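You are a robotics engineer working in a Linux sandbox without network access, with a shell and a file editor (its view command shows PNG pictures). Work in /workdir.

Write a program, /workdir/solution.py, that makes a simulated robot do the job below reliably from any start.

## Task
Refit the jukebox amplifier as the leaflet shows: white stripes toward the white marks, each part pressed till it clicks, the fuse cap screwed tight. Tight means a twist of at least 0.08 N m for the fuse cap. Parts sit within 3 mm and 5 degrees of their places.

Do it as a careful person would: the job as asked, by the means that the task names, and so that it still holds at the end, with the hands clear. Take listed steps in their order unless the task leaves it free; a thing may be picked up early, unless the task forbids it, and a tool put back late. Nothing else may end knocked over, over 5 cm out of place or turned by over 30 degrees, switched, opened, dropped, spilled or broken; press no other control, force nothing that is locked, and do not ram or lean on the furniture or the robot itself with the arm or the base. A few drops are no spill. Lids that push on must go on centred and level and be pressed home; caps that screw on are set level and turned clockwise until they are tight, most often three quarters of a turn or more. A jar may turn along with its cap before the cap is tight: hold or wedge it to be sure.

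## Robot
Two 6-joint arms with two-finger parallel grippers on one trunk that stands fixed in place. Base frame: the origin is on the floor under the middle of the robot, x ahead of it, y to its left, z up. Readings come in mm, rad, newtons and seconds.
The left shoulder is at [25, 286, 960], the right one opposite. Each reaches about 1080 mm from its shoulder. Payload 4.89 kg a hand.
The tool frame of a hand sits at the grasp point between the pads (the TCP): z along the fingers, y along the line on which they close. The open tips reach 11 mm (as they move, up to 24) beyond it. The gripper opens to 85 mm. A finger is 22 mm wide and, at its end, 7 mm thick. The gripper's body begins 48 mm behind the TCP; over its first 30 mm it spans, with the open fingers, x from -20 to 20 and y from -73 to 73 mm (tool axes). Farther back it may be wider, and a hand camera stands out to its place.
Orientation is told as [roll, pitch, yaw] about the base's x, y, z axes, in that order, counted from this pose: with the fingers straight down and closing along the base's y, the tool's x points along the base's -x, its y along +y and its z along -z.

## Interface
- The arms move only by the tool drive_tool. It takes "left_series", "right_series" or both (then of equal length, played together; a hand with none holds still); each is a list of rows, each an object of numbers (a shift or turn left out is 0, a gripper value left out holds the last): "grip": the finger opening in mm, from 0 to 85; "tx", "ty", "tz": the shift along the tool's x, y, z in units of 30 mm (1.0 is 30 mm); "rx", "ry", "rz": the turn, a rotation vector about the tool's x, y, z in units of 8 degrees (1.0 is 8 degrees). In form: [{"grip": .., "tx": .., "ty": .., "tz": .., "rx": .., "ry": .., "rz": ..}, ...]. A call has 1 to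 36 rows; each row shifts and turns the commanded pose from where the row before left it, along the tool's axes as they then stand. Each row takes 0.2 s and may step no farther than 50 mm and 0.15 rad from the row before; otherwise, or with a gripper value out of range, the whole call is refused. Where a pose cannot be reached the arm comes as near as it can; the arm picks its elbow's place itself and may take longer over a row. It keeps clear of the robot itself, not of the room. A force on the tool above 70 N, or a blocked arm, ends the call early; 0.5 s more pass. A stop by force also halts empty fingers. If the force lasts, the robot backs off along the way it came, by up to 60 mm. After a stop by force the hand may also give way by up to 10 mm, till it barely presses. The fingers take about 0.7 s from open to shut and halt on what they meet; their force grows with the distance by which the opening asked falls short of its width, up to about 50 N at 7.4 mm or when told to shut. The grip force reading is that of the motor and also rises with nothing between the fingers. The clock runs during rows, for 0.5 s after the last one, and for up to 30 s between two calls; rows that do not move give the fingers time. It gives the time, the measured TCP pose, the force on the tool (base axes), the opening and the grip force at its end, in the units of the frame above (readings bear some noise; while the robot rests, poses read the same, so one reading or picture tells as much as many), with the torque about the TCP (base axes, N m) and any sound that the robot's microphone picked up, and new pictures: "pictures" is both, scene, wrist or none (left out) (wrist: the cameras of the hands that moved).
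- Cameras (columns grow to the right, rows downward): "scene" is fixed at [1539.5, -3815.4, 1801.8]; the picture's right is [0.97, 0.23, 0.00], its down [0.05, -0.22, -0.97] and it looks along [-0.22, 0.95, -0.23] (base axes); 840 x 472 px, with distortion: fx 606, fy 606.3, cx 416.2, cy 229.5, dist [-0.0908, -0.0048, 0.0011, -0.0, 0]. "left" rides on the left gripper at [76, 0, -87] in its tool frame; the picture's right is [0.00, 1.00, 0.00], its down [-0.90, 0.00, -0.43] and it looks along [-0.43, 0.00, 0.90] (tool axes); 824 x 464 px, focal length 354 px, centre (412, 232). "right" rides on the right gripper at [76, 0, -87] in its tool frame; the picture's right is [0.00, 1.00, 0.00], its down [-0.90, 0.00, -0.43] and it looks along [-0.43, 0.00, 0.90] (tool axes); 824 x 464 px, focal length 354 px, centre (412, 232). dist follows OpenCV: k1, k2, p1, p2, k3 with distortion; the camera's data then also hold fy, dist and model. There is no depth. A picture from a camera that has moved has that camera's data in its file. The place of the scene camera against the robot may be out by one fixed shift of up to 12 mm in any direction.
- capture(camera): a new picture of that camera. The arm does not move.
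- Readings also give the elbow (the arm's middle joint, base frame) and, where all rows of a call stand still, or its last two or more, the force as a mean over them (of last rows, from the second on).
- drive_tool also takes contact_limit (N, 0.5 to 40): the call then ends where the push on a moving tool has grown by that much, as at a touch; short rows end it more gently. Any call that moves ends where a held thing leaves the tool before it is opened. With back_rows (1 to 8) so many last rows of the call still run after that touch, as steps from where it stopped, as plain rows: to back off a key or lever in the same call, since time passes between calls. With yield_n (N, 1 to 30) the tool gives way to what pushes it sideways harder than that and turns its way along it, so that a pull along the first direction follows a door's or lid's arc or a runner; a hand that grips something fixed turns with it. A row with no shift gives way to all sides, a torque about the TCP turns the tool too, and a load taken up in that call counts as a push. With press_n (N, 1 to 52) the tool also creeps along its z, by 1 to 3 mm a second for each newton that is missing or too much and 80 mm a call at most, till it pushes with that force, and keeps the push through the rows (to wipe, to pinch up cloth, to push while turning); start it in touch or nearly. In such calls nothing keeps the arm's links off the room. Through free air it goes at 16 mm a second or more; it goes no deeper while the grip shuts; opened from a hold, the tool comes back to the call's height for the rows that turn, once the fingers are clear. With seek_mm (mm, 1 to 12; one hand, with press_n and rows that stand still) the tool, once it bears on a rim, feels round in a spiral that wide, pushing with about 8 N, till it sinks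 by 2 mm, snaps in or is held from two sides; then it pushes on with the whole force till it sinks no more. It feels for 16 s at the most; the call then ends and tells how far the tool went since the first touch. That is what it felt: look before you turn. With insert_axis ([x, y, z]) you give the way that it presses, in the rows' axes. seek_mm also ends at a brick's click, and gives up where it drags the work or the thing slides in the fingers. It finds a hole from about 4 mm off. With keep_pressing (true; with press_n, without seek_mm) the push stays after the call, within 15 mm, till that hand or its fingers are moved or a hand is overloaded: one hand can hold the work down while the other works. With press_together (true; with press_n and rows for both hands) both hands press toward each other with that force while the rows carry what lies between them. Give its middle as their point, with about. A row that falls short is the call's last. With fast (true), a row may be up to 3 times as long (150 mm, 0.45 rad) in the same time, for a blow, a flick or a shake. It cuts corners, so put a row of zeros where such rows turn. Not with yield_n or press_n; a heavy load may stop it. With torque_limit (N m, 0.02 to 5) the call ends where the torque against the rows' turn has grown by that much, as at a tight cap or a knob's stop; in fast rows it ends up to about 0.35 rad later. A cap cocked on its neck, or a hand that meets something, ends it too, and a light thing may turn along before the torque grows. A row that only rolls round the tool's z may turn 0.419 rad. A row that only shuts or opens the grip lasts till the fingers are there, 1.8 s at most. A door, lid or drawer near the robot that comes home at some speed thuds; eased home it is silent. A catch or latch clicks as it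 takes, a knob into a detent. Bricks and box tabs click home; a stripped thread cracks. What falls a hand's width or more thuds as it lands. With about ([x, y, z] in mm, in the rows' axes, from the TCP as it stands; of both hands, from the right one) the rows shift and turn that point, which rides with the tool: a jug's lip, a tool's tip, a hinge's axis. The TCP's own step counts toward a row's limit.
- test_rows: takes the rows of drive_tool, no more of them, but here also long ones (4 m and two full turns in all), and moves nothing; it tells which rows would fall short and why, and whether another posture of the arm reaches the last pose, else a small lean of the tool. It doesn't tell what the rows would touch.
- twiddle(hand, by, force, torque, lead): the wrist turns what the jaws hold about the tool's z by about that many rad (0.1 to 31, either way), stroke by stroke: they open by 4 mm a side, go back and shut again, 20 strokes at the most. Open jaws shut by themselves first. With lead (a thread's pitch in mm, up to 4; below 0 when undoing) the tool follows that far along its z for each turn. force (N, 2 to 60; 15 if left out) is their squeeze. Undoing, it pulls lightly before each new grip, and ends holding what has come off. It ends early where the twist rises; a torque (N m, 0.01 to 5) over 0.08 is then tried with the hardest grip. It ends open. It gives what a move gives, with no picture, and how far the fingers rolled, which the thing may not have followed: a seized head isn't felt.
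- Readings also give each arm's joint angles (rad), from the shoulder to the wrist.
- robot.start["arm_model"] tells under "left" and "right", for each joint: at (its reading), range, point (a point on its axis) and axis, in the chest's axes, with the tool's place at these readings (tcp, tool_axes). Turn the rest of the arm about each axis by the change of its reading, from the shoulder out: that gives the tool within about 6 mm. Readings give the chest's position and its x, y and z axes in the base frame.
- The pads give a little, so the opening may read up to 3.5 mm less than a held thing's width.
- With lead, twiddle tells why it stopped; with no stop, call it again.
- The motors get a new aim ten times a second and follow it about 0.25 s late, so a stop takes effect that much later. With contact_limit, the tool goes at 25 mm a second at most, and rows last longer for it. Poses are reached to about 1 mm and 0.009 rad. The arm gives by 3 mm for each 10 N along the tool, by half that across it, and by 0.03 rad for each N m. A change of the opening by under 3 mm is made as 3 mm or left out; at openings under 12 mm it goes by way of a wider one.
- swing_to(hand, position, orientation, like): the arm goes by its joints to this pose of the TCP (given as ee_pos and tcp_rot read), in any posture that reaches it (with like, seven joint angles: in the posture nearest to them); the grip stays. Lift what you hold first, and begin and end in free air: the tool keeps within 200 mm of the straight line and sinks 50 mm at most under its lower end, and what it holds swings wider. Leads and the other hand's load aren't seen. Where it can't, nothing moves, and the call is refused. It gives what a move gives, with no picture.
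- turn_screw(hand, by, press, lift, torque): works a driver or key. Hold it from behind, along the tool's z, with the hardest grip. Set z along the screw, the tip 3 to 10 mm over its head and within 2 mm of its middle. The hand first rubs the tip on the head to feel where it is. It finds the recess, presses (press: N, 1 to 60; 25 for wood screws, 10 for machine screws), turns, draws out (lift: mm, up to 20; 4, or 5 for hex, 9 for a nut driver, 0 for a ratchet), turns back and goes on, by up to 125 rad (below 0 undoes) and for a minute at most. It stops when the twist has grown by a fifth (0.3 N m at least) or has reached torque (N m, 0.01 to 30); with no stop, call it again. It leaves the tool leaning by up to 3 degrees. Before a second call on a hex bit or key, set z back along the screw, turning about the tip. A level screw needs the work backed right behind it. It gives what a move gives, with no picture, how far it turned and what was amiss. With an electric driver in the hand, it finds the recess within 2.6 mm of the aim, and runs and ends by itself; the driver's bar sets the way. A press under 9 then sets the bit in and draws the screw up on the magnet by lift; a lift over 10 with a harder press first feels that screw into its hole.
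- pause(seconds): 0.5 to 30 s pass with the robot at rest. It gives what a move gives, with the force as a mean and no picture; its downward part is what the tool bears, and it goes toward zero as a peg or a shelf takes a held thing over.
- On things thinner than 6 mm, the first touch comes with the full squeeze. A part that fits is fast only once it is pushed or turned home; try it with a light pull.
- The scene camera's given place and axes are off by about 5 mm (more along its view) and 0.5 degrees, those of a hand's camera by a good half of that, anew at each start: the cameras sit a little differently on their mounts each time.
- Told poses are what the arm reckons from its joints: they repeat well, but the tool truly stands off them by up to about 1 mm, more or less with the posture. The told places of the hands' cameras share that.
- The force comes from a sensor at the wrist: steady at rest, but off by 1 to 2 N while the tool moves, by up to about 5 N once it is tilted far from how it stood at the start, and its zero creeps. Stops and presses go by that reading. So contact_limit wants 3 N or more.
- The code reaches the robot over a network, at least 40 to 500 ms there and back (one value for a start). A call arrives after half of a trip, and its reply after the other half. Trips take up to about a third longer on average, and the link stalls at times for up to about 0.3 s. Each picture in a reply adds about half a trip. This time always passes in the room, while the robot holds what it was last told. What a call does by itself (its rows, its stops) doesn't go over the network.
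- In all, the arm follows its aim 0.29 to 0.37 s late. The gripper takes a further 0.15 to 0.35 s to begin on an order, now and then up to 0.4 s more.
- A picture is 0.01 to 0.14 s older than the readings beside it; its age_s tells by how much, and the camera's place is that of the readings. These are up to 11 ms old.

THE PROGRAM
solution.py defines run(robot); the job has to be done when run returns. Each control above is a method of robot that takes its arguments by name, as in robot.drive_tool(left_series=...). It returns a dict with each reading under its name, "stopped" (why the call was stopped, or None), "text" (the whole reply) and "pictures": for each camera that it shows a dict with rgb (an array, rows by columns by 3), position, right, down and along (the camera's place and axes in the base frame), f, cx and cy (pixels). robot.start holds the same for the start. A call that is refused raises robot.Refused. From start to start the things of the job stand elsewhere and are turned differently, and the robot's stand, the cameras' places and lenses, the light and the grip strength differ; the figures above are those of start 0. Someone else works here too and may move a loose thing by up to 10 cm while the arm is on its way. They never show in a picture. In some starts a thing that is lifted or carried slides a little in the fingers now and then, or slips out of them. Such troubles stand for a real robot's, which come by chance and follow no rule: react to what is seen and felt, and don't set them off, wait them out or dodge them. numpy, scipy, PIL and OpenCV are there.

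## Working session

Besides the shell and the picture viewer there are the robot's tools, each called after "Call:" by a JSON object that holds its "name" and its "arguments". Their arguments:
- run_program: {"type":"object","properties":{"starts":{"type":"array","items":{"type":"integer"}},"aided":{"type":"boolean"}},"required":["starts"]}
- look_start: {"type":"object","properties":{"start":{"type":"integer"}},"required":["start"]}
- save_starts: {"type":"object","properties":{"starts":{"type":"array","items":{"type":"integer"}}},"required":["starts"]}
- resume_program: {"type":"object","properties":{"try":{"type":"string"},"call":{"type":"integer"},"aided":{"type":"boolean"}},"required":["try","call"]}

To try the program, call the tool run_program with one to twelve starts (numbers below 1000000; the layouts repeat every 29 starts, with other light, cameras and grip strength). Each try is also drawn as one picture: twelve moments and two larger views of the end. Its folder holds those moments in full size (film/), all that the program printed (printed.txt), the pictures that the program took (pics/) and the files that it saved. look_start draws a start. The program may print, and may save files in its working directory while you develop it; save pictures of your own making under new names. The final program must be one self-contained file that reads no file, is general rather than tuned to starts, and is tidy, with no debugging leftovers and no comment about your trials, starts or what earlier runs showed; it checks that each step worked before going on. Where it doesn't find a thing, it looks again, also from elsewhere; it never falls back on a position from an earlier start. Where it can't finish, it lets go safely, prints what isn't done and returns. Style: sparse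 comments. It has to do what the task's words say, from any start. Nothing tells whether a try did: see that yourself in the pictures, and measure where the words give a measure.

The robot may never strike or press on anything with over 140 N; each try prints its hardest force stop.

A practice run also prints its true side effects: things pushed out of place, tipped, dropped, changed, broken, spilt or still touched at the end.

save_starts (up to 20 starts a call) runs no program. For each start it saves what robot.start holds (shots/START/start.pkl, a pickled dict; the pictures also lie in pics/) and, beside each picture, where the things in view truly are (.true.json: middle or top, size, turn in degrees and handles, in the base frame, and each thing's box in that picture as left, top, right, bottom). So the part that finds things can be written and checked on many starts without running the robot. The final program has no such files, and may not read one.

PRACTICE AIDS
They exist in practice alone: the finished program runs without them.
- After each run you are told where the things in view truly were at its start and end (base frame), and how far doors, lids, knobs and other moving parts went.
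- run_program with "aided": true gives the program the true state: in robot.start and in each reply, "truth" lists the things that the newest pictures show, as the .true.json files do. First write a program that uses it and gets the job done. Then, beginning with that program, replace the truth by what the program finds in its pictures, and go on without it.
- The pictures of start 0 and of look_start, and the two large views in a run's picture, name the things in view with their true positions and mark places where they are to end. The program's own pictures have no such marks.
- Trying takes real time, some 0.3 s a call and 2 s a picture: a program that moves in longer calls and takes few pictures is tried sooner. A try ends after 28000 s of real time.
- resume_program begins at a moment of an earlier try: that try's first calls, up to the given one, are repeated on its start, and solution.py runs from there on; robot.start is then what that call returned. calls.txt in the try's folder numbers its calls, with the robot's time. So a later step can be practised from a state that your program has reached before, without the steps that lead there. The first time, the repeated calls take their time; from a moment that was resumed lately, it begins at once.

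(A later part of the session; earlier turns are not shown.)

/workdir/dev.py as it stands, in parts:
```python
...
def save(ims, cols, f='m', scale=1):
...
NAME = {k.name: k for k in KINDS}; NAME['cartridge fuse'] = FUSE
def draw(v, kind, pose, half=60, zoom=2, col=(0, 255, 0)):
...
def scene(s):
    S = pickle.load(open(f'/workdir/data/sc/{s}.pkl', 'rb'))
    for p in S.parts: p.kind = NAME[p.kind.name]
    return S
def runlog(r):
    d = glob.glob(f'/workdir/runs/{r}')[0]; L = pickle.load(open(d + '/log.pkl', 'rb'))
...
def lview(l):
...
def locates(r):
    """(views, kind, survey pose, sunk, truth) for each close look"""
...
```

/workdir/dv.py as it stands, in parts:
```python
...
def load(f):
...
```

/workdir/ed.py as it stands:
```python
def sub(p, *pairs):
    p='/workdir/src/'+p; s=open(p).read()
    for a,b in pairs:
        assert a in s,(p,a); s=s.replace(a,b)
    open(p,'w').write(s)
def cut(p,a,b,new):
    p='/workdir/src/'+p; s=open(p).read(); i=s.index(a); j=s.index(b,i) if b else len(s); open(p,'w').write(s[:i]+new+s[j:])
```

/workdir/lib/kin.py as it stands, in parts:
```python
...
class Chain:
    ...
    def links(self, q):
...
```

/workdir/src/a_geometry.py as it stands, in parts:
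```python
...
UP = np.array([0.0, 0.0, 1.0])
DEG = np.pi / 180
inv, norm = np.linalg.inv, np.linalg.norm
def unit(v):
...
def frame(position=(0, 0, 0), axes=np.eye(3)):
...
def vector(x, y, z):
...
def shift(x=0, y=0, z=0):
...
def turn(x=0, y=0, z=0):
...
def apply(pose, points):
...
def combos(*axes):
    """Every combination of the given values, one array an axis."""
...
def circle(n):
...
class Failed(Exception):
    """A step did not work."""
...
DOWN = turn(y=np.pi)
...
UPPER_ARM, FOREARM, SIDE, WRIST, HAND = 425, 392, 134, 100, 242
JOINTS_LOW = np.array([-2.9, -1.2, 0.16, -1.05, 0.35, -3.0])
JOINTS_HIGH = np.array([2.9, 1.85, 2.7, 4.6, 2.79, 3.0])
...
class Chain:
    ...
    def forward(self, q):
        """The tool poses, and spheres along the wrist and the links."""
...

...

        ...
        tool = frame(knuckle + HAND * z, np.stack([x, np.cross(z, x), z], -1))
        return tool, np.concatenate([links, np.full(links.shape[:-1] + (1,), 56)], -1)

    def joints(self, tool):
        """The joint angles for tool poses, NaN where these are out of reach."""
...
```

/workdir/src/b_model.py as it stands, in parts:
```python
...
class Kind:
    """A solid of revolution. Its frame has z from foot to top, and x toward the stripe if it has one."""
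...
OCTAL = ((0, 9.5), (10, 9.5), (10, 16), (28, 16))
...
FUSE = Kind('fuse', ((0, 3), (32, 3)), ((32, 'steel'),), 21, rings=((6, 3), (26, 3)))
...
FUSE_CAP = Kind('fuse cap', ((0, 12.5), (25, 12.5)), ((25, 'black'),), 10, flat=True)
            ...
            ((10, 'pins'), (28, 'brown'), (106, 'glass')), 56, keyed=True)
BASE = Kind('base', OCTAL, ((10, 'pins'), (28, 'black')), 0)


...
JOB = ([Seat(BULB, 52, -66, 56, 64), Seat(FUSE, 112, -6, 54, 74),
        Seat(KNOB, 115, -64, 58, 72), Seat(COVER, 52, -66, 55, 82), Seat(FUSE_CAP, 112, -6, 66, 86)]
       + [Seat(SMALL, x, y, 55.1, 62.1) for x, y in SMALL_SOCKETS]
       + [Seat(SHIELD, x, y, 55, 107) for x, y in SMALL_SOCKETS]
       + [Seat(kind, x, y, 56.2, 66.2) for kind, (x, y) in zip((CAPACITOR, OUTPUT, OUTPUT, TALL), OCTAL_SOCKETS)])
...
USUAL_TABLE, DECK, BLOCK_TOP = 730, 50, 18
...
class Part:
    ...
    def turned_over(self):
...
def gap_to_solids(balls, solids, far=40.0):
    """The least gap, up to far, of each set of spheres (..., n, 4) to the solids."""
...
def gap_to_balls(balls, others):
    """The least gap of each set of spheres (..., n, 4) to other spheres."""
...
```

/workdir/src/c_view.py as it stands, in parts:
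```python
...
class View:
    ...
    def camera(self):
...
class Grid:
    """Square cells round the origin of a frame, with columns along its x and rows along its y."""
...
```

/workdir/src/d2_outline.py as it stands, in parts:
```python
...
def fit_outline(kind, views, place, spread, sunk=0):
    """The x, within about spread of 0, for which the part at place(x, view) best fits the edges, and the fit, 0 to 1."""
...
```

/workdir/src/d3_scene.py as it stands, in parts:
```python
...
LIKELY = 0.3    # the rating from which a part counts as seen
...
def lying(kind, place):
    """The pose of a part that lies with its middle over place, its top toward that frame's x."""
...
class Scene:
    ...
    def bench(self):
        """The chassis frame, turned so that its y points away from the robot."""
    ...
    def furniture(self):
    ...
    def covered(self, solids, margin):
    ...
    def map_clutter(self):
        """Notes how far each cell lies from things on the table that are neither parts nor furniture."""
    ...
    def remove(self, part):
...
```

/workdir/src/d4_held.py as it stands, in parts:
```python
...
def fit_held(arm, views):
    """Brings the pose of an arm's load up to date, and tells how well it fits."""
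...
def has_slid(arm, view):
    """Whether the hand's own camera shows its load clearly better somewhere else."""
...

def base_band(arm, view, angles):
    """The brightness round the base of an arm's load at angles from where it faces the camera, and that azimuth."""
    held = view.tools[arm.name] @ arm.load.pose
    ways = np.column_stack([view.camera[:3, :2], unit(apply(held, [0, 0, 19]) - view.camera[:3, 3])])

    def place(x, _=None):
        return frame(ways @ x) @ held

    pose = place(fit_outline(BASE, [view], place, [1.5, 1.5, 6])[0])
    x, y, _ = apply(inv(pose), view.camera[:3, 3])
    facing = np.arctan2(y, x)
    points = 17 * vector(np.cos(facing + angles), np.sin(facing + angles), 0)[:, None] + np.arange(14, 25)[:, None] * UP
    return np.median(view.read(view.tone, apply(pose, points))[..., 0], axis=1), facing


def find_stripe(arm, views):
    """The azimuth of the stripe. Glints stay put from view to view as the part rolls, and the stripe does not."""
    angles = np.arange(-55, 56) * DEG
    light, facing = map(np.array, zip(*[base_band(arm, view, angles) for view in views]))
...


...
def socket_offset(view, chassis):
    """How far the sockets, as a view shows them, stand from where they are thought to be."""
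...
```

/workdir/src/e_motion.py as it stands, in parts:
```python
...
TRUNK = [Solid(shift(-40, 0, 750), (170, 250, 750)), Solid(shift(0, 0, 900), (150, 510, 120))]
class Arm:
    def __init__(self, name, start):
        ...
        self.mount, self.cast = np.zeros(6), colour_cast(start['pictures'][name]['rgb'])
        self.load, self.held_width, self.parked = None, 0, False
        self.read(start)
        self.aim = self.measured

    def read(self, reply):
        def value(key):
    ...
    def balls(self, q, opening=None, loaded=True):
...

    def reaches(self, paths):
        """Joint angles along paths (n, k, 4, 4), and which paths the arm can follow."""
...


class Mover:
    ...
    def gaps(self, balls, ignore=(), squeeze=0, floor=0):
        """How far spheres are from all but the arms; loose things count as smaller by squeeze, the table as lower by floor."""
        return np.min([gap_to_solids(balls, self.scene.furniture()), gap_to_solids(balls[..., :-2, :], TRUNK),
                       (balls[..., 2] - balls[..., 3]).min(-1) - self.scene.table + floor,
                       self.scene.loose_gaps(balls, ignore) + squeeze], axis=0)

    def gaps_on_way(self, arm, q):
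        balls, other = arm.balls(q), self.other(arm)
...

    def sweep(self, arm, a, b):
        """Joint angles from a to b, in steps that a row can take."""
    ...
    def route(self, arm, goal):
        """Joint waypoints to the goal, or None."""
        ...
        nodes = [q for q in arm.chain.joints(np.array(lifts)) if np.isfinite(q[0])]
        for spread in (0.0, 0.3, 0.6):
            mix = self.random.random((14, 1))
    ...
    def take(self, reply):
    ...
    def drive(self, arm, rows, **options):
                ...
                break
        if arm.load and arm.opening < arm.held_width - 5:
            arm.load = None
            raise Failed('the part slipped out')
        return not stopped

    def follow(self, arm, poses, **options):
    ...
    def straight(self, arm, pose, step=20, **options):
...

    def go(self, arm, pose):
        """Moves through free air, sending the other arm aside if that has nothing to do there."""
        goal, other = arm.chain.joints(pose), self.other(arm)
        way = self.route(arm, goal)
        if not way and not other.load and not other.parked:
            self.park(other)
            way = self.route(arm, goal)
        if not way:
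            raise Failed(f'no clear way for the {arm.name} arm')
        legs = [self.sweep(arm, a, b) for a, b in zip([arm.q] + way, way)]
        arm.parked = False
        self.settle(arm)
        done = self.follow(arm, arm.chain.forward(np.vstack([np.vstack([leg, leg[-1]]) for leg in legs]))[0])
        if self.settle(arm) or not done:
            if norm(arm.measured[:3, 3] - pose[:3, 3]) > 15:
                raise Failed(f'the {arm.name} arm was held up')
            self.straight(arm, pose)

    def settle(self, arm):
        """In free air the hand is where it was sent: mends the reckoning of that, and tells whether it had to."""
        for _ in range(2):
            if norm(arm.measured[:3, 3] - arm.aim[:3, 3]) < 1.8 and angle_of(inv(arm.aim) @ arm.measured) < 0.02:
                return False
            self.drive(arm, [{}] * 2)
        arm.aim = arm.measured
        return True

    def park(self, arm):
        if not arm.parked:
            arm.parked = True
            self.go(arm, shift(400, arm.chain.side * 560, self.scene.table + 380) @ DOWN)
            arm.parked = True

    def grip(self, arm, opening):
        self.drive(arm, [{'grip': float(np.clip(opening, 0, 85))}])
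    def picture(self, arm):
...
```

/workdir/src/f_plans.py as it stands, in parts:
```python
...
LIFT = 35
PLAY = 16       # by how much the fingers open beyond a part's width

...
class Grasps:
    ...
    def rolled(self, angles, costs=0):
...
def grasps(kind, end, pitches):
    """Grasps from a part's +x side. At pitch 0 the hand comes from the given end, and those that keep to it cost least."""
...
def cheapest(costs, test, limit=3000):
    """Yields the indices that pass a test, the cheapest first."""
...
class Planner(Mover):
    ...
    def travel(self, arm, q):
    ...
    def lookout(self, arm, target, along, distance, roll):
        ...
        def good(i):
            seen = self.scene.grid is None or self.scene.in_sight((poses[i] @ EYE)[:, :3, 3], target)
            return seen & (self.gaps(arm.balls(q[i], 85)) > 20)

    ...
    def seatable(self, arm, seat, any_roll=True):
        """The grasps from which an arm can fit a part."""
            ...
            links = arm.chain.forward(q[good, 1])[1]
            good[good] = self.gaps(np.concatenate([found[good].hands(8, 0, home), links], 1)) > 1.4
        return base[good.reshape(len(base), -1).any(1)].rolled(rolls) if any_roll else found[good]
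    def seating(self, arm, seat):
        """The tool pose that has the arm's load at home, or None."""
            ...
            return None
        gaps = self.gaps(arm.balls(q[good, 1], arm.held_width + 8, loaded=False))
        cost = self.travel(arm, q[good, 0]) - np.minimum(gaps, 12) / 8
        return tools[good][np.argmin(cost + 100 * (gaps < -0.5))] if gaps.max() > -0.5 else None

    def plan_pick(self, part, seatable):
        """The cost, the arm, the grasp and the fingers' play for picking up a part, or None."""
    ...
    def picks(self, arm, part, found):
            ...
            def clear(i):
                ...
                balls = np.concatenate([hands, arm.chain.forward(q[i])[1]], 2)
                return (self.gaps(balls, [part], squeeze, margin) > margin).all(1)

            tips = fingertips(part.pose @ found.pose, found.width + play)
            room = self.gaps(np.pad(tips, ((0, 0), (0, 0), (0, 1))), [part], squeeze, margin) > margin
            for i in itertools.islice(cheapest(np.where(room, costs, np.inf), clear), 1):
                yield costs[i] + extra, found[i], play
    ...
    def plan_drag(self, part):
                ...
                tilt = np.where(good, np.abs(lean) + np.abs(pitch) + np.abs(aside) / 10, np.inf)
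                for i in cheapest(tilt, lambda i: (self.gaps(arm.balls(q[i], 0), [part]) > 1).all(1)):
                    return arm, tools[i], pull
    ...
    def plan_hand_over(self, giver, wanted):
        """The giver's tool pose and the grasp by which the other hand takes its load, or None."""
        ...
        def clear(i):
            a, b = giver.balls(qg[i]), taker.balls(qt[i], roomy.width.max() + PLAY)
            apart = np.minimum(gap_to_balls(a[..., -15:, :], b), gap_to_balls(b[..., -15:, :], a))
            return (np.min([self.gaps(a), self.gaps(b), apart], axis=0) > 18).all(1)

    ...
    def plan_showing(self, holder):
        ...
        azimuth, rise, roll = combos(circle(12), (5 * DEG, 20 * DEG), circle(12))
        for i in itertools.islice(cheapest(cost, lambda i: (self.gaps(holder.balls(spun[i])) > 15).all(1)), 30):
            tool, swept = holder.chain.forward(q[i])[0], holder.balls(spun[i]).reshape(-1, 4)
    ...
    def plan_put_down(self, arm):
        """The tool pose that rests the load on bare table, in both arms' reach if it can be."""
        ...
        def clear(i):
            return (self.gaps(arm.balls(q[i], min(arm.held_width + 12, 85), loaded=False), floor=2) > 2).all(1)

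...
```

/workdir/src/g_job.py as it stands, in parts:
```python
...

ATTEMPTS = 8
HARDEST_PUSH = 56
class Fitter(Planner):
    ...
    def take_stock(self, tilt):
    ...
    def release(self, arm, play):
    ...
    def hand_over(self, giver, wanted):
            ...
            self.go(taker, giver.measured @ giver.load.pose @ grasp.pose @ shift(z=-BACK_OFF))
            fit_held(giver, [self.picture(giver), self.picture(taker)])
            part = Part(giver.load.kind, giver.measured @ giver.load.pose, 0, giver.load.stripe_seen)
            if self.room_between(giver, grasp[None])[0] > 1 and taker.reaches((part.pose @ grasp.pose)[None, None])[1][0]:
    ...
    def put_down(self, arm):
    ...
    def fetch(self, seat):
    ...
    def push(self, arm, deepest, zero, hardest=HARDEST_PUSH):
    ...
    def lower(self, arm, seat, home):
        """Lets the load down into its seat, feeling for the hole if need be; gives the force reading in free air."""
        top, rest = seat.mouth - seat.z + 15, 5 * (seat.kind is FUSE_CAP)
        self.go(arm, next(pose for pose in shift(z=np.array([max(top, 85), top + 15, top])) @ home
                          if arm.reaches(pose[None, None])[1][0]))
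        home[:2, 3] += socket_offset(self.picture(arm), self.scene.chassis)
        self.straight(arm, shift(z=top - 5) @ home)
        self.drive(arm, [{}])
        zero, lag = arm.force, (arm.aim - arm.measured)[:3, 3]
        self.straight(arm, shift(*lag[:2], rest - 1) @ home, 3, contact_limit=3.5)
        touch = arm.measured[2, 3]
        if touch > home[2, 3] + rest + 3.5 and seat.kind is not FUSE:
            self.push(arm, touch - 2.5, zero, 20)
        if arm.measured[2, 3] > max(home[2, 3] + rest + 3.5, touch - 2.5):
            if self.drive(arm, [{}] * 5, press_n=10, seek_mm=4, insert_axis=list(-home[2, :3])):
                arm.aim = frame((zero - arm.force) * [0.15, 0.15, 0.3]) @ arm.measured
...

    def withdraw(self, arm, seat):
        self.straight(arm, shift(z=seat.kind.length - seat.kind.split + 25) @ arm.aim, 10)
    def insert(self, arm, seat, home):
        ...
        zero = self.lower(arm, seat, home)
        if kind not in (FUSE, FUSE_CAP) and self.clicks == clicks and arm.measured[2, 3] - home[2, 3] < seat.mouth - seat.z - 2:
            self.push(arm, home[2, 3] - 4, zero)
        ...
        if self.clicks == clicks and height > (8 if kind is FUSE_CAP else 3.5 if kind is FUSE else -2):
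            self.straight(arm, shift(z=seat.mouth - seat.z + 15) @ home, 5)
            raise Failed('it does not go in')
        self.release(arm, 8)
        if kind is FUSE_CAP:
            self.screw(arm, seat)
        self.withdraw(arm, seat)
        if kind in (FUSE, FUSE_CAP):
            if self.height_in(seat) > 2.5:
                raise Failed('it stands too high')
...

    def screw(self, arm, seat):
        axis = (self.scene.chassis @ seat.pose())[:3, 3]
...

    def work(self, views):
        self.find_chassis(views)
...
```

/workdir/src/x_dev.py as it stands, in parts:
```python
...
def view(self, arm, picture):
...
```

```bash
cd /workdir && cat > /tmp/e1.py <<'EOF'
from ed import *
sub('a_geometry.py',
("""        return tool, np.concatenate([links, np.full(links.shape[:-1] + (1,), 56)], -1)""",
 """        return tool, np.concatenate([links, 0 * links[..., :1] + LINK_RADII[:, None]], -1)"""),
("""JOINTS_LOW =""", """LINK_RADII = np.repeat([56, 80], [13, 8])   # of the spheres along the wrist and forearm, and the upper arm
JOINTS_LOW ="""))
sub('e_motion.py',
("""        self.read(start)
        self.aim = self.measured
""", """        self.read(start)
        self.aim = self.measured
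        self.rest = self.chain.joints(shift(400, side * 560, USUAL_TABLE + 380) @ DOWN)
"""),
("""        return np.min([gap_to_solids(balls, self.scene.furniture()), gap_to_solids(balls[..., :-2, :], TRUNK),
""", """        outer = np.where(balls[..., 3:] < LINK_RADII[-1], balls, 0)
        return np.min([gap_to_solids(balls, self.scene.furniture()), gap_to_solids(outer - [0, 0, 0, 0], TRUNK),
"""),
("""    def gaps_on_way(""", """    def room(self, arm, balls, *options, **more):
        \"\"\"The same for an arm's spheres, counting the other arm as parked.\"\"\"
        other = self.other(arm)
        parked = other.balls(other.rest, 85, loaded=False)
        return np.minimum(self.gaps(balls, *options, **more), gap_to_balls(balls, parked[parked[:, 3] > 20]) - 8)

    def gaps_on_way("""),
("for spread in (0.0, 0.3, 0.6):", "for spread in (0.0, 0.3, 0.6, 0.9, 0.4):"),
("""        if arm.load and arm.opening < arm.held_width - 5:
            arm.load = None
            raise Failed('the part slipped out')
""", """        for holder in self.arms:
            if holder.load and holder.opening < max(holder.held_width - 5, 2):
                holder.load = None
                raise Failed('the part slipped out')
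"""))
sub('e_motion.py', ("""        outer = np.where(balls[..., 3:] < LINK_RADII[-1], balls, 0)
        return np.min([gap_to_solids(balls, self.scene.furniture()), gap_to_solids(outer - [0, 0, 0, 0], TRUNK),
""", """        but_upper_arm = balls - [0, 0, 0, 1000] * (balls[..., 3:] == LINK_RADII[-1])
        return np.min([gap_to_solids(balls, self.scene.furniture()), gap_to_solids(but_upper_arm, TRUNK),
"""))
cut('e_motion.py', "    def go(self", "    def settle(", '''    def go(self, arm, pose):
        """Moves through free air, making room first if the other arm is in the way and holds nothing."""
        goal, other = arm.chain.joints(pose), self.other(arm)
        for aside in ([], [other], [arm, other]):
            for parker in aside:
                if parker is arm or not parker.load:
                    self.park(parker)
            if self.move(arm, goal):
                return
        raise Failed(f'no clear way for the {arm.name} arm')

    def move(self, arm, goal):
        """Moves to joint angles; tells whether there was a way."""
        way, pose = self.route(arm, goal), arm.chain.forward(goal)[0]
        if not way:
            return False
        legs = [self.sweep(arm, a, b) for a, b in zip([arm.q] + way, way)]
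        self.settle(arm)
        done = self.follow(arm, arm.chain.forward(np.vstack([np.vstack([leg, leg[-1]]) for leg in legs]))[0])
        if self.settle(arm) or not done:
            if norm(arm.measured[:3, 3] - pose[:3, 3]) > 15:
                raise Failed(f'the {arm.name} arm was held up')
            self.straight(arm, pose)
        return True

''')
cut('e_motion.py', "    def park(self", "    def grip(", '''    def park(self, arm):
        return norm(arm.q - arm.rest) < 0.1 or self.move(arm, arm.rest)

''')
sub('e_motion.py', ("self.load, self.held_width, self.parked = None, 0, False", "self.load, self.held_width = None, 0"))
sub('f_plans.py',
("return seen & (self.gaps(arm.balls(q[i], 85)) > 20)", "return seen & (self.room(arm, arm.balls(q[i], 85)) > 20)"),
("good[good] = self.gaps(np.concatenate(", "good[good] = self.room(arm, np.concatenate("),
("gaps = self.gaps(arm.balls(q[good, 1], arm.held_width + 8, loaded=False))", "gaps = self.room(arm, arm.balls(q[good, 1], arm.held_width + 8, loaded=False))"),
("""        cost = self.travel(arm, q[good, 0]) - np.minimum(gaps, 12) / 8
""", """        cost = self.travel(arm, q[good, 0]) - np.minimum(gaps, 12) / 8
        if seat.kind is FUSE_CAP:
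            cost += 3 * np.maximum(FIRST_TURN + 0.3 - arm.roll_left(q[good, 0]), 0)
"""),
("return (self.gaps(balls, [part], squeeze, margin) > margin).all(1)", "return (self.room(arm, balls, [part], squeeze, margin) > margin).all(1)"),
("""            room = self.gaps(np.pad(tips, ((0, 0), (0, 0), (0, 1))), [part], squeeze, margin) > margin
            for i in itertools.islice(cheapest(np.where(room, costs, np.inf), clear), 1):""",
"""            free = self.gaps(np.pad(tips, ((0, 0), (0, 0), (0, 1))), [part], squeeze, margin) > margin
            for i in itertools.islice(cheapest(np.where(free, costs, np.inf), clear), 1):"""),
("lambda i: (self.gaps(arm.balls(q[i], 0), [part]) > 1).all(1)", "lambda i: (self.room(arm, arm.balls(q[i], 0), [part]) > 1).all(1)"),
("""            apart = np.minimum(gap_to_balls(a[..., -15:, :], b), gap_to_balls(b[..., -15:, :], a))
            return (np.min([self.gaps(a), self.gaps(b), apart], axis=0) > 18).all(1)""",
"""            apart = np.minimum(*(gap_to_balls(one[..., -len(LINK_RADII):, :], two) for one, two in ((a, b), (b, a))))
            return (np.min([self.room(giver, a), self.gaps(b), apart], axis=0) > 18).all(1)"""),
("lambda i: (self.gaps(holder.balls(spun[i])) > 15).all(1)", "lambda i: (self.room(holder, holder.balls(spun[i])) > 15).all(1)"),
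("return (self.gaps(arm.balls(q[i], min(arm.held_width + 12, 85), loaded=False), floor=2) > 2).all(1)",
 "return (self.room(arm, arm.balls(q[i], arm.held_width + 12, loaded=False), floor=2) > 2).all(1)"),
("PLAY = 16 ", "FIRST_TURN = 4.2    # of the fuse cap, which starts it on its thread\nPLAY = 16 "))
sub('e_motion.py', ("""    def reaches(self""", """    def roll_left(self, q):
        \"\"\"How far the wrist can still roll about the tool's z.\"\"\"
        return JOINTS_HIGH[5] + self.chain.side * q[..., 5]

    def reaches(self"""))

sub('g_job.py',
("ATTEMPTS = 8", "ATTEMPTS = 10"),
("""            fit_held(giver, [self.picture(giver), self.picture(taker)])
""", """            if 0 < fit_held(giver, [self.picture(giver), self.picture(taker)]) < LIKELY:
                raise Failed('it does not show as it should between the hands')
"""),
("""        home[:2, 3] += socket_offset(self.picture(arm), self.scene.chassis)
""", """        view = self.picture(arm)
        if has_slid(arm, view):
            raise Failed('it has slid in the fingers')
        home[:2, 3] += socket_offset(view, self.scene.chassis)
"""),
("""        if touch > home[2, 3] + rest + 3.5 and seat.kind is not FUSE:
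            self.push(arm, touch - 2.5, zero, 20)
        if arm.measured[2, 3] > max(home[2, 3] + rest + 3.5, touch - 2.5):
""", """        if touch > home[2, 3] + 3.5 and seat.kind not in (FUSE, FUSE_CAP):
            self.push(arm, touch - 2.5, zero, 20)
        if seat.kind is FUSE_CAP or arm.measured[2, 3] > max(home[2, 3] + 3.5, touch - 2.5):
"""),
("top, rest = seat.mouth - seat.z + 15, 5 * (seat.kind is FUSE_CAP)", "top = seat.mouth - seat.z + 15"),
("shift(*lag[:2], rest - 1) @ home", "shift(*lag[:2], -1) @ home"),
("""        self.release(arm, 8)
        if kind is FUSE_CAP:
            self.screw(arm, seat)
        self.withdraw""", """        if kind is FUSE_CAP:
            self.screw(arm, seat, home)
        else:
            self.release(arm, 8)
        self.withdraw"""),
("""            self.straight(arm, shift(z=seat.mouth - seat.z + 15) @ home, 5)
            raise Failed('it does not go in')
""", """            self.give_up(arm, seat, 'it does not go in')
"""),
("""    def withdraw(self""", """    def give_up(self, arm, seat, why):
        self.straight(arm, shift(z=seat.mouth - seat.z + 12) @ arm.aim, 5)
        raise Failed(why)

    def withdraw(self"""),
("if kind not in (FUSE, FUSE_CAP) and self.clicks == clicks and arm.measured[2, 3] - home[2, 3] < seat.mouth - seat.z - 2:",
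 "if kind not in (FUSE, FUSE_CAP) and self.clicks == clicks and arm.measured[2, 3] - home[2, 3] < seat.mouth - seat.z - 2:"))
cut('g_job.py', "    def screw(self", "    def work(self", '''    def screw(self, arm, seat, home):
        """Starts the cap on its thread without letting go, tries it with a pull, and twists it tight."""
        rolls = np.linspace(0, min(arm.roll_left(arm.q), FIRST_TURN), 13)[1:]
        self.follow(arm, arm.aim @ turn(z=rolls), press_n=5, torque_limit=0.2)
        started = arm.measured
        self.straight(arm, shift(z=9) @ arm.aim, 2, contact_limit=10)
        if arm.measured[2, 3] > started[2, 3] + 2:
            self.give_up(arm, seat, 'it does not catch the thread')
        self.release(arm, 8)
        self.settle(arm)
        self.straight(arm, started)
        for _ in range(5):
            reply = self.take(self.robot.twiddle(hand=arm.name, by=12, force=20, torque=0.2, lead=1.5))
            arm.aim = arm.measured
            if 'twist' in str(reply['stopped']):
                return
        self.withdraw(arm, seat)
        raise Failed('it does not get tight')

    def start_afresh(self, attempt):
        """After a failure, looks over what a hand still holds, or else the whole table."""
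        holder = next((arm for arm in self.arms if arm.load), None)
        for arm in (*self.arms, *self.arms):
            if arm is not holder:
                self.park(arm)
        if not holder:
            self.take_stock(0.3 * (attempt % 3 - 1))
        elif attempt % 3 == 0:
            self.put_down(holder)
        else:
            holder.load.stripe_seen = False

    def fit(self, seat):
        for attempt in range(ATTEMPTS):
            try:
                if attempt:
                    self.start_afresh(attempt)
                arm, home = self.fetch(seat)
                self.insert(arm, seat, home)
                self.scene.fitted.append(seat)
                return
            except Failed as trouble:
                print(f'{seat.kind.name}: {trouble}')
        raise Failed(f'the {seat.kind.name} could not be fitted')

''')
EOF
./py /tmp/e1.py && grep -n "parked\|self.park" src/*.py
```

```text
src/e_motion.py:63:        """The same for an arm's spheres, counting the other arm as parked."""
src/e_motion.py:65:        parked = other.balls(other.rest, 85, loaded=False)
src/e_motion.py:66:        return np.minimum(self.gaps(balls, *options, **more), gap_to_balls(balls, parked[parked[:, 3] > 20]) - 8)
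src/e_motion.py:151:                    self.park(parker)
src/g_job.py:23:                self.park(self.other(arm))
src/g_job.py:125:        self.park(viewer)
src/g_job.py:342:                self.park(arm)
src/g_job.py:371:            for step in (self.put_down, self.park) if arm.load else (self.park,):
```

```bash
cd /workdir && ./py - <<'EOF'
from ed import *
sub('g_job.py', ("""            self.put_down(holder)
        else:
            holder.load.stripe_seen = False
""", """            self.put_down(holder)
"""), ('"""After a failure, looks over what a hand still holds, or else the whole table."""', '"""Gets the arms apart after a failure, and looks the table over again if no part is in hand."""'))
EOF
cat t/g.py; ./py t/g.py 024
```

```text
from dev import *
class A: pass
for d in sorted(glob.glob('runs/%s*'%sys.argv[1])):
  d,L=runlog(os.path.basename(d)); out=[]
  for i,hv in enumerate(L):
    if hv['tag'][-1:]==('lower',) and NAME[list(hv['loads'].values())[0][0]].keyed and L[i-1]['tag'][-1]=='inspect':
        h,(k,p,w)=list(hv['loads'].items())[0]; a=A(); a.name=h; a.load=Part(NAME[k],p)
        try: c=centre_stripe(a,lview(L[i-1]))
        except Failed: c=np.nan
        P=hv['view']['tools'][h]@p; t=min(truth(hv['truth'],k),key=lambda t:norm(t['centre']-P[:3,3]))
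        e=wrap(np.arctan2(P[1,0],P[0,0])+np.pi/2-t['yaw']*DEG); out.append('%s %.1f>%.1f'%(k[:3],e/DEG,(e+c)/DEG))
  print(d[-7:],out)
_start0 ['cap 0.1>-0.2', 'out 2.0>-0.8', 'out 0.4>-0.2', 'tal -0.2>1.3']
_start1 []
start11 ['cap 2.5>-0.7', 'out 3.4>4.6']
start19 ['cap -1.1>-0.4']
_start2 ['cap 4.1>-0.1', 'out 1.8>-0.3', 'out 2.0>0.1', 'tal 1.0>-0.2']
start23 ['cap -2.4>-0.3', 'cap 6.7>-0.5', 'out 0.6>1.0', 'out -0.3>0.2', 'tal -0.2>-0.7']
_start4 ['cap 2.5>0.6', 'out 1.2>-0.4', 'out -0.1>-0.6', 'tal -0.6>-0.6']
_start6 []
```

```bash
cd /workdir && cat > t/k.py <<'EOF'
from dev import *
class A: pass
ims=[]
for r in sys.argv[1:]:
  d,L=runlog(r)
  for i,hv in enumerate(L):
    if hv['tag'][-1:]==('lower',) and NAME[list(hv['loads'].values())[0][0]].keyed and L[i-1]['tag'][-1]=='inspect':
        h,(k,p,w)=list(hv['loads'].items())[0]; a=A(); a.name=h; a.load=Part(NAME[k],p); v=lview(L[i-1])
        held=v.tools[h]@p
        ways=np.column_stack([v.camera[:3,:2],unit(apply(held,[0,0,19])-v.camera[:3,3])])
        place=lambda x,_=None: frame(ways@x)@held
        x,s=fit_outline(BASE,[v],place,[1.5,1.5,6]); print(k,x,s)
        ims+=[draw(v,BASE,place(x),55,4,None),draw(v,BASE,place(x),55,4)]
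save(ims[:8],4)
EOF
./py t/k.py 024_start11
```

```text
capacitor [-0.26  0.42  3.4 ] 0.721980816340577
output valve [-0.04 -1.23  9.49] 0.7365107042247083
```

View /workdir/view/m.png

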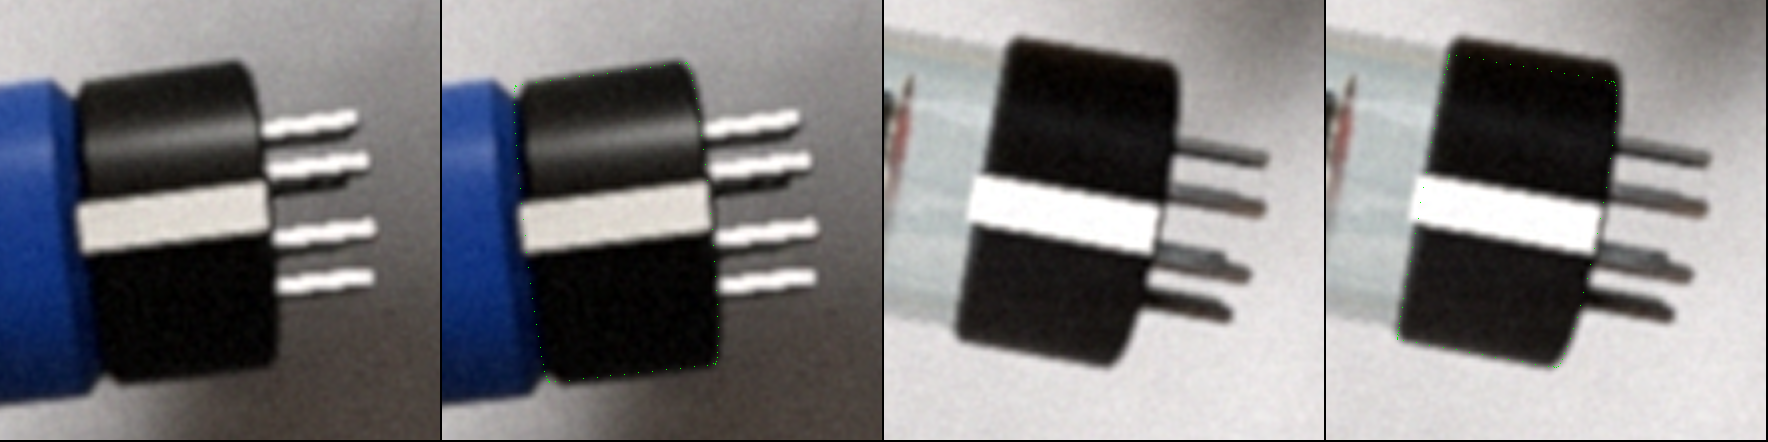

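```bash
cd /workdir && ./py - <<'EOF'
from ed import *
cut('d4_held.py', "def base_band(", "def find_stripe(", '''def base_band(arm, view, angles):
    """The brightness round the base of an arm's load at angles from where it faces the camera, and that azimuth."""
    held = view.tools[arm.name] @ arm.load.pose
    facing = np.arctan2(*apply(inv(held), view.camera[:3, 3])[1::-1])
    grey = np.float32(view.rgb.mean(2))

    def band(x, y):
        points = vector(x, y, 0)[:, None] + np.arange(14, 25)[:, None] * UP
        return np.median(view.read(grey, apply(held @ turn(z=facing), points)), axis=1)

    across = np.arange(-22, 22, 0.1)
    edge = np.abs(ndimage.gaussian_filter1d(band(0, across), 3, order=1))
    middle, half = combos(np.arange(-4, 4, 0.05), np.arange(15.6, 16.7, 0.1))
    middle = middle[(np.interp(middle - half, across, edge) * np.interp(middle + half, across, edge)).argmax()]
    return np.log(band(17 * np.cos(angles), middle + 17 * np.sin(angles)) + 12), facing + np.arctan2(-middle, 150)


''')
sub('b_model.py', ("BASE = Kind('base', OCTAL, ((10, 'pins'), (28, 'black')), 0)\n", ""))
EOF
./py t/g.py 024; ./py t/g.py 022
```

```text
_start0 ['cap 0.1>-0.4', 'out 2.0>0.8', 'out 0.4>-0.5', 'tal -0.2>-0.8']
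_start1 []
start11 ['cap 2.5>0.4', 'out 3.4>0.9']
start19 ['cap -1.1>-0.8']
_start2 ['cap 4.1>-1.3', 'out 1.8>-0.2', 'out 2.0>-0.6', 'tal 1.0>-1.4']
start23 ['cap -2.4>0.8', 'cap 6.7>1.5', 'out 0.6>0.5', 'out -0.3>-0.5', 'tal -0.2>-0.5']
_start4 ['cap 2.5>0.2', 'out 1.2>1.9', 'out -0.1>-0.4', 'tal -0.6>-0.4']
_start6 []
_start0 []
```

```bash
cd /workdir && ./py - <<'EOF'
from ed import *
sub('d4_held.py', (", facing + np.arctan2(-middle, 150)", ", facing"))
EOF
./py t/g.py 024; sed -n 1,200p t/i.py | head -30; (timeout 500 ./py t/d.py 1 6 11 19 5 20 2>&1 | tail -40)
```

```text
_start0 ['cap 0.1>-0.4', 'out 2.0>0.7', 'out 0.4>-0.4', 'tal -0.2>-0.4']
_start1 []
start11 ['cap 2.5>0.1', 'out 3.4>1.6']
start19 ['cap -1.1>-0.7']
_start2 ['cap 4.1>-0.7', 'out 1.8>0.1', 'out 2.0>-0.1', 'tal 1.0>-1.0']
start23 ['cap -2.4>0.2', 'cap 6.7>1.2', 'out 0.6>0.6', 'out -0.3>-0.4', 'tal -0.2>-0.5']
_start4 ['cap 2.5>0.2', 'out 1.2>1.6', 'out -0.1>-0.4', 'tal -0.6>-0.4']
_start6 []
from dev import *
class A: pass
ims=[]
for r in ('024_start11','024_start2','024_start23'):
  d,L=runlog(r)
  for i,hv in enumerate(L):
    if hv['tag'][-1:]==('lower',) and NAME[list(hv['loads'].values())[0][0]].keyed and L[i-1]['tag'][-1]=='inspect':
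        h,(k,p,w)=list(hv['loads'].items())[0]; a=A(); a.name=h; a.load=Part(NAME[k],p); v=lview(L[i-1])
        c=centre_stripe(a,v); P=hv['view']['tools'][h]@p; t=min(truth(hv['truth'],k),key=lambda t:norm(t['centre']-P[:3,3]))
        e=wrap(np.arctan2(P[1,0],P[0,0])+np.pi/2-t['yaw']*DEG)
        if abs(e+c)<1.8*DEG: continue
        def place(x,_=None): return frame(v.camera[:3,:2]@x)@v.tools[h]@p
        x,s=fit_outline(BASE,[v],place,[1.2,1.2]); v.rgb=np.uint8((v.rgb/255)**.6*255)
        eye=apply(inv(place(x)),v.camera[:3,3])
        ims.append(label(draw(v,BASE,place(x),55,2.8),'%s %.1f x %s tilt %d el %.0f'%(k[:3],(e+c)/DEG,x.round(1),t['tilt'],np.arctan2(19-eye[2],norm(eye[:2]))/DEG)))
save(ims,5)
Traceback (most recent call last):
  File "/workdir/t/d.py", line 14, in <module>
    P,S=planner(s); out=[]
        ~~~~~~~^^^
  File "/workdir/t/d.py", line 7, in planner
    S.parts=[Part(NAME[g[0]],g[2]) for g in GT[s]]; S.top|=S.bare; S.map_clutter()
                                                                   ~~~~~~~~~~~~~^^
  File "/workdir/src/d3_scene.py", line 95, in map_clutter
    known = self.covered(self.furniture(), 10) | self.covered(solids_of(self.parts), 4)
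            ~~~~~~~~~~~~^^^^^^^^^^^^^^^^^^^^^^
  File "/workdir/src/d3_scene.py", line 85, in covered
    mask = np.zeros(self.grid.shape, np.uint8)
                    ^^^^^^^^^^^^^^^
AttributeError: 'Grid' object has no attribute 'shape'
```

```bash
cd /workdir && python - <<'EOF'
s=open('dev.py').read()
s=s.replace("    for p in S.parts: p.kind = NAME[p.kind.name]\n","    for p in S.parts: p.kind = NAME[p.kind.name]\n    S.grid = Grid(S.grid.pose, 640, 400, 2); S.mistaken = []\n")
open('dev.py','w').write(s)
EOF
(timeout 560 ./py t/d.py 1 6 11 19 5 20 2>&1 | tail -40)
```

```text
1 small valve  [52, 52] r c6.5 p 90 s 44 w21 play16 > p120 s 15 w21 z109 > p  0 s 32 w21 z137 seat show z154  t 0.9 9.1 0.9 0.5
6 small valve  [52, 52] r c4.6 p 75 s 14 w21 play16 > p  0 s 32 w21 z65 seat show z165  t 0.8 2.7 0.3 0.4
6 capacitor    [104, 0] r c7.3 p 16 s 53 w34 play16 RELAY True show z141  t 1.1 0.0 1.0 0.3
19 pilot bulb   [26, 26] r c6.3 p120 s 19 w10 play16 RELAY True show z137  t 0.2 0.1 0.4 0.2
19 small valve drag right [ 15.3  -50.22   0.  ] 0.0 0.5556076306705713
5 small valve  [52, 24] r c9.1 p 90 s 26 w52 play16 > p 16 s 31 w21 z86 seat show z155  t 0.4 0.1 0.5 0.2
20 small valve  [24, 52] r c6.1 p 90 s 38 w21 play16 > p120 s 14 w21 z73 > p  0 s 27 w21 z75 seat show z126  t 0.4 0.5 0.6 0.4
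```

```bash
cd /workdir && cat > t/l.py <<'EOF'
from dev import *
sys.argv=['x']; exec(open('t/d.py').read().split("if __name__")[0])
rng=np.random.default_rng(1)
def chain(P,S,seat,part):
    sb={a:P.seatable(a,seat) for a in P.arms}; line=''; kind=seat.kind
    for rnd in range(3):
        S.parts.append(part); o=P.plan_pick(part,sb); S.parts.remove(part)
        if o is None: return line+' NO PICK'
        c,arm,g,play=o; line+=' | %s c%.1f %s'%(arm.name[0],c,desc(g))
        arm.q=arm.chain.joints(shift(z=LIFT)@part.pose@g.pose); arm.load=Part(part.kind,inv(g.pose)); arm.held_width=arm.opening=g.width
        for k in range(3):
            if P.seating(arm,seat) is not None: arm.load=None; return line+' seat'
            ot=P.other(arm); h=P.plan_hand_over(arm,sb[ot]) if len(sb[ot]) else None
            if h is None and not kind.flat and (len(sb[arm]) or abs(arm.load.pose[2,2])>.9): f=grasps(part.kind,'foot',(45,60,75,90)); h=P.plan_hand_over(arm,f[f.cost<f.cost.min()+1.5].rolled(circle(8)))
            if h is None:
                t=P.plan_put_down(arm)
                if t is None: arm.load=None; return line+' NO PUT'
                part=Part(kind,t@arm.load.pose); line+=' put tilt%.0f'%(np.arccos(part.pose[2,2])/DEG); arm.load=None; break
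            line+=' > %s'%desc(h[1]); ot.q=ot.chain.joints(h[0]@arm.load.pose@h[1].pose); ot.load=Part(part.kind,inv(h[1].pose)); ot.held_width=ot.opening=h[1].width; arm.load=None; arm=ot
    return line+' ...'
for s in (0,11):
  P,S=planner(s); S.parts=[]; S.bare=S.top&~S.covered(S.furniture(),4); S.map_clutter()
  for seat,att in [(JOB[1],'lie'),(JOB[2],'lie'),(JOB[4],'lie'),(JOB[2],'inv'),(JOB[4],'inv'),(JOB[3],'inv'),(JOB[8],'inv'),(JOB[11],'inv'),(JOB[5],'deck'),(JOB[0],'deck')]:
    for t in range(2):
        place=S.bench()@shift(rng.uniform(-150,200),-200,0)@turn(z=rng.uniform(-3,3))
        if att=='deck': place=S.chassis@shift(75,-30,DECK)@turn(z=1.2+t)
        pose=Part(seat.kind,place).turned_over() if att=='inv' else lying(seat.kind,place)
        print(s,seat.kind.name,att,chain(P,S,seat,Part(seat.kind,pose)))
EOF
timeout 550 ./py t/l.py
```

```text
0 fuse lie  | r c2.0 p 90 s  8 w 6 > p  0 s 23 w 6 seat
0 fuse lie  | r c1.9 p 90 s  8 w 6 > p  0 s 23 w 6 seat
0 volume knob lie  | r c2.6 p120 s -6 w30 > p  0 s  8 w30 seat
0 volume knob lie  | r c2.5 p120 s -6 w30 > p  0 s  8 w30 seat
0 fuse cap lie  | r c0.8 p120 s -1 w25 > p  0 s 13 w25 seat
0 fuse cap lie  | r c0.8 p 90 s -2 w25 > p  0 s 13 w25 seat
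0 volume knob inv  | r c6.4 p135 s  0 w30 > p  0 s  5 w30 seat
0 volume knob inv  | r c2.8 p120 s -6 w30 > p  0 s  6 w30 seat
0 fuse cap inv  | l c1.1 p120 s -1 w25 > p  0 s 13 w25 seat
0 fuse cap inv  | l c1.2 p120 s -1 w25 > p  0 s 13 w25 seat
0 lamp cover inv  | r c0.7 p120 s  4 w22 > p  0 s 18 w22 seat
0 lamp cover inv  | l c0.5 p120 s  4 w22 > p  0 s 16 w22 seat
0 valve shield inv  | l c1.6 p135 s 21 w28 > p  0 s 35 w28 seat
0 valve shield inv  | l c0.4 p135 s 21 w28 > p  0 s 32 w28 seat
0 capacitor inv  | r c0.4 p135 s 39 w34 > p  0 s 55 w34 seat
0 capacitor inv  | r c0.5 p135 s 38 w34 > p  0 s 49 w34 seat
0 small valve deck  | r c0.6 p105 s 14 w21 > p  0 s 29 w21 seat
0 small valve deck  | r c0.5 p105 s 14 w21 > p  0 s 30 w21 seat
0 pilot bulb deck  | r c2.9 p 90 s  2 w10 > p  0 s 15 w10 seat
0 pilot bulb deck  | r c2.9 p 90 s  2 w10 > p  0 s 15 w10 seat
11 fuse lie  | r c4.4 p 90 s 33 w 6 > p105 s  6 w 6 > p  0 s 22 w 6 seat
11 fuse lie  | r c4.5 p 90 s 33 w 6 > p105 s  6 w 6 > p  0 s 24 w 6 seat
11 volume knob lie  | r c2.4 p 75 s 15 w30 put tilt25 | r c0.3 p  0 s  4 w30 seat
11 volume knob lie  | r c2.2 p 60 s 14 w30 put tilt11 | r c0.1 p  0 s  5 w30 seat
11 fuse cap lie  | l c0.9 p 90 s -2 w25 > p  0 s 12 w25 seat
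11 fuse cap lie  | r c2.2 p 75 s 22 w25 put tilt25 | r c0.2 p  0 s 11 w25 seat
11 volume knob inv  | l c4.3 p120 s -6 w30 > p  0 s  7 w30 seat
11 volume knob inv  | l c3.7 p120 s -6 w30 > p  0 s  7 w30 seat
11 fuse cap inv  | r c8.5 p135 s 16 w25 NO PUT
11 fuse cap inv  | r c8.5 p135 s 16 w25 NO PUT
11 lamp cover inv  | l c0.3 p120 s  4 w22 > p  0 s 16 w22 seat
11 lamp cover inv  | r c7.4 p135 s 24 w22 put tilt96 | l c0.3 p105 s  3 w22 > p  0 s 17 w22 seat
11 valve shield inv  | r c1.2 p135 s 20 w28 > p  8 s 33 w28 seat
11 valve shield inv  | r c0.5 p135 s 21 w28 > p  8 s 33 w28 seat
11 capacitor inv  | l c0.6 p120 s 37 w34 > p  0 s 50 w34 seat
11 capacitor inv  NO PICK
11 small valve deck  | r c0.6 p105 s 14 w21 > p  8 s 31 w21 seat
11 small valve deck  | r c0.5 p105 s 14 w21 > p  8 s 30 w21 seat
11 pilot bulb deck  | r c4.7 p 90 s 26 w10 > p120 s  3 w10 > p  0 s 15 w10 seat
11 pilot bulb deck  | r c4.7 p 90 s 26 w10 > p120 s  3 w10 > p  0 s 15 w10 seat
```

```bash
cd /workdir && cat > /tmp/v.py <<'EOF'
from dev import *
ims=[]
for r in ('024_start0','024_start4','024_start2'):
  d,L=runlog(r)
  for k in ('volume knob','fuse cap'):
    n=0
    for l in L:
        for h,(kk,p,w) in l['loads'].items():
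            if kk==k and l['tag'][-1:]==('inspect',) and l['view']['hand']!=h and n<1:
                ims.append(draw(lview(l),NAME[k],l['view']['tools'][h]@p,50,2.5,None)); n+=1
  for V,k,p,sunk,t,b in locates(r):
    if k.flat: ims.append(draw(V[0],k,p,50,2.5,None))
for V,k,p,sunk,t,b in locates('024_start1'):
    if k is FUSE_CAP and len(ims)<18: ims+=[draw(v,k,p,50,2.5,None) for v in V]
save(ims,6)
EOF
./py /tmp/v.py
```

```text
(no output)
```

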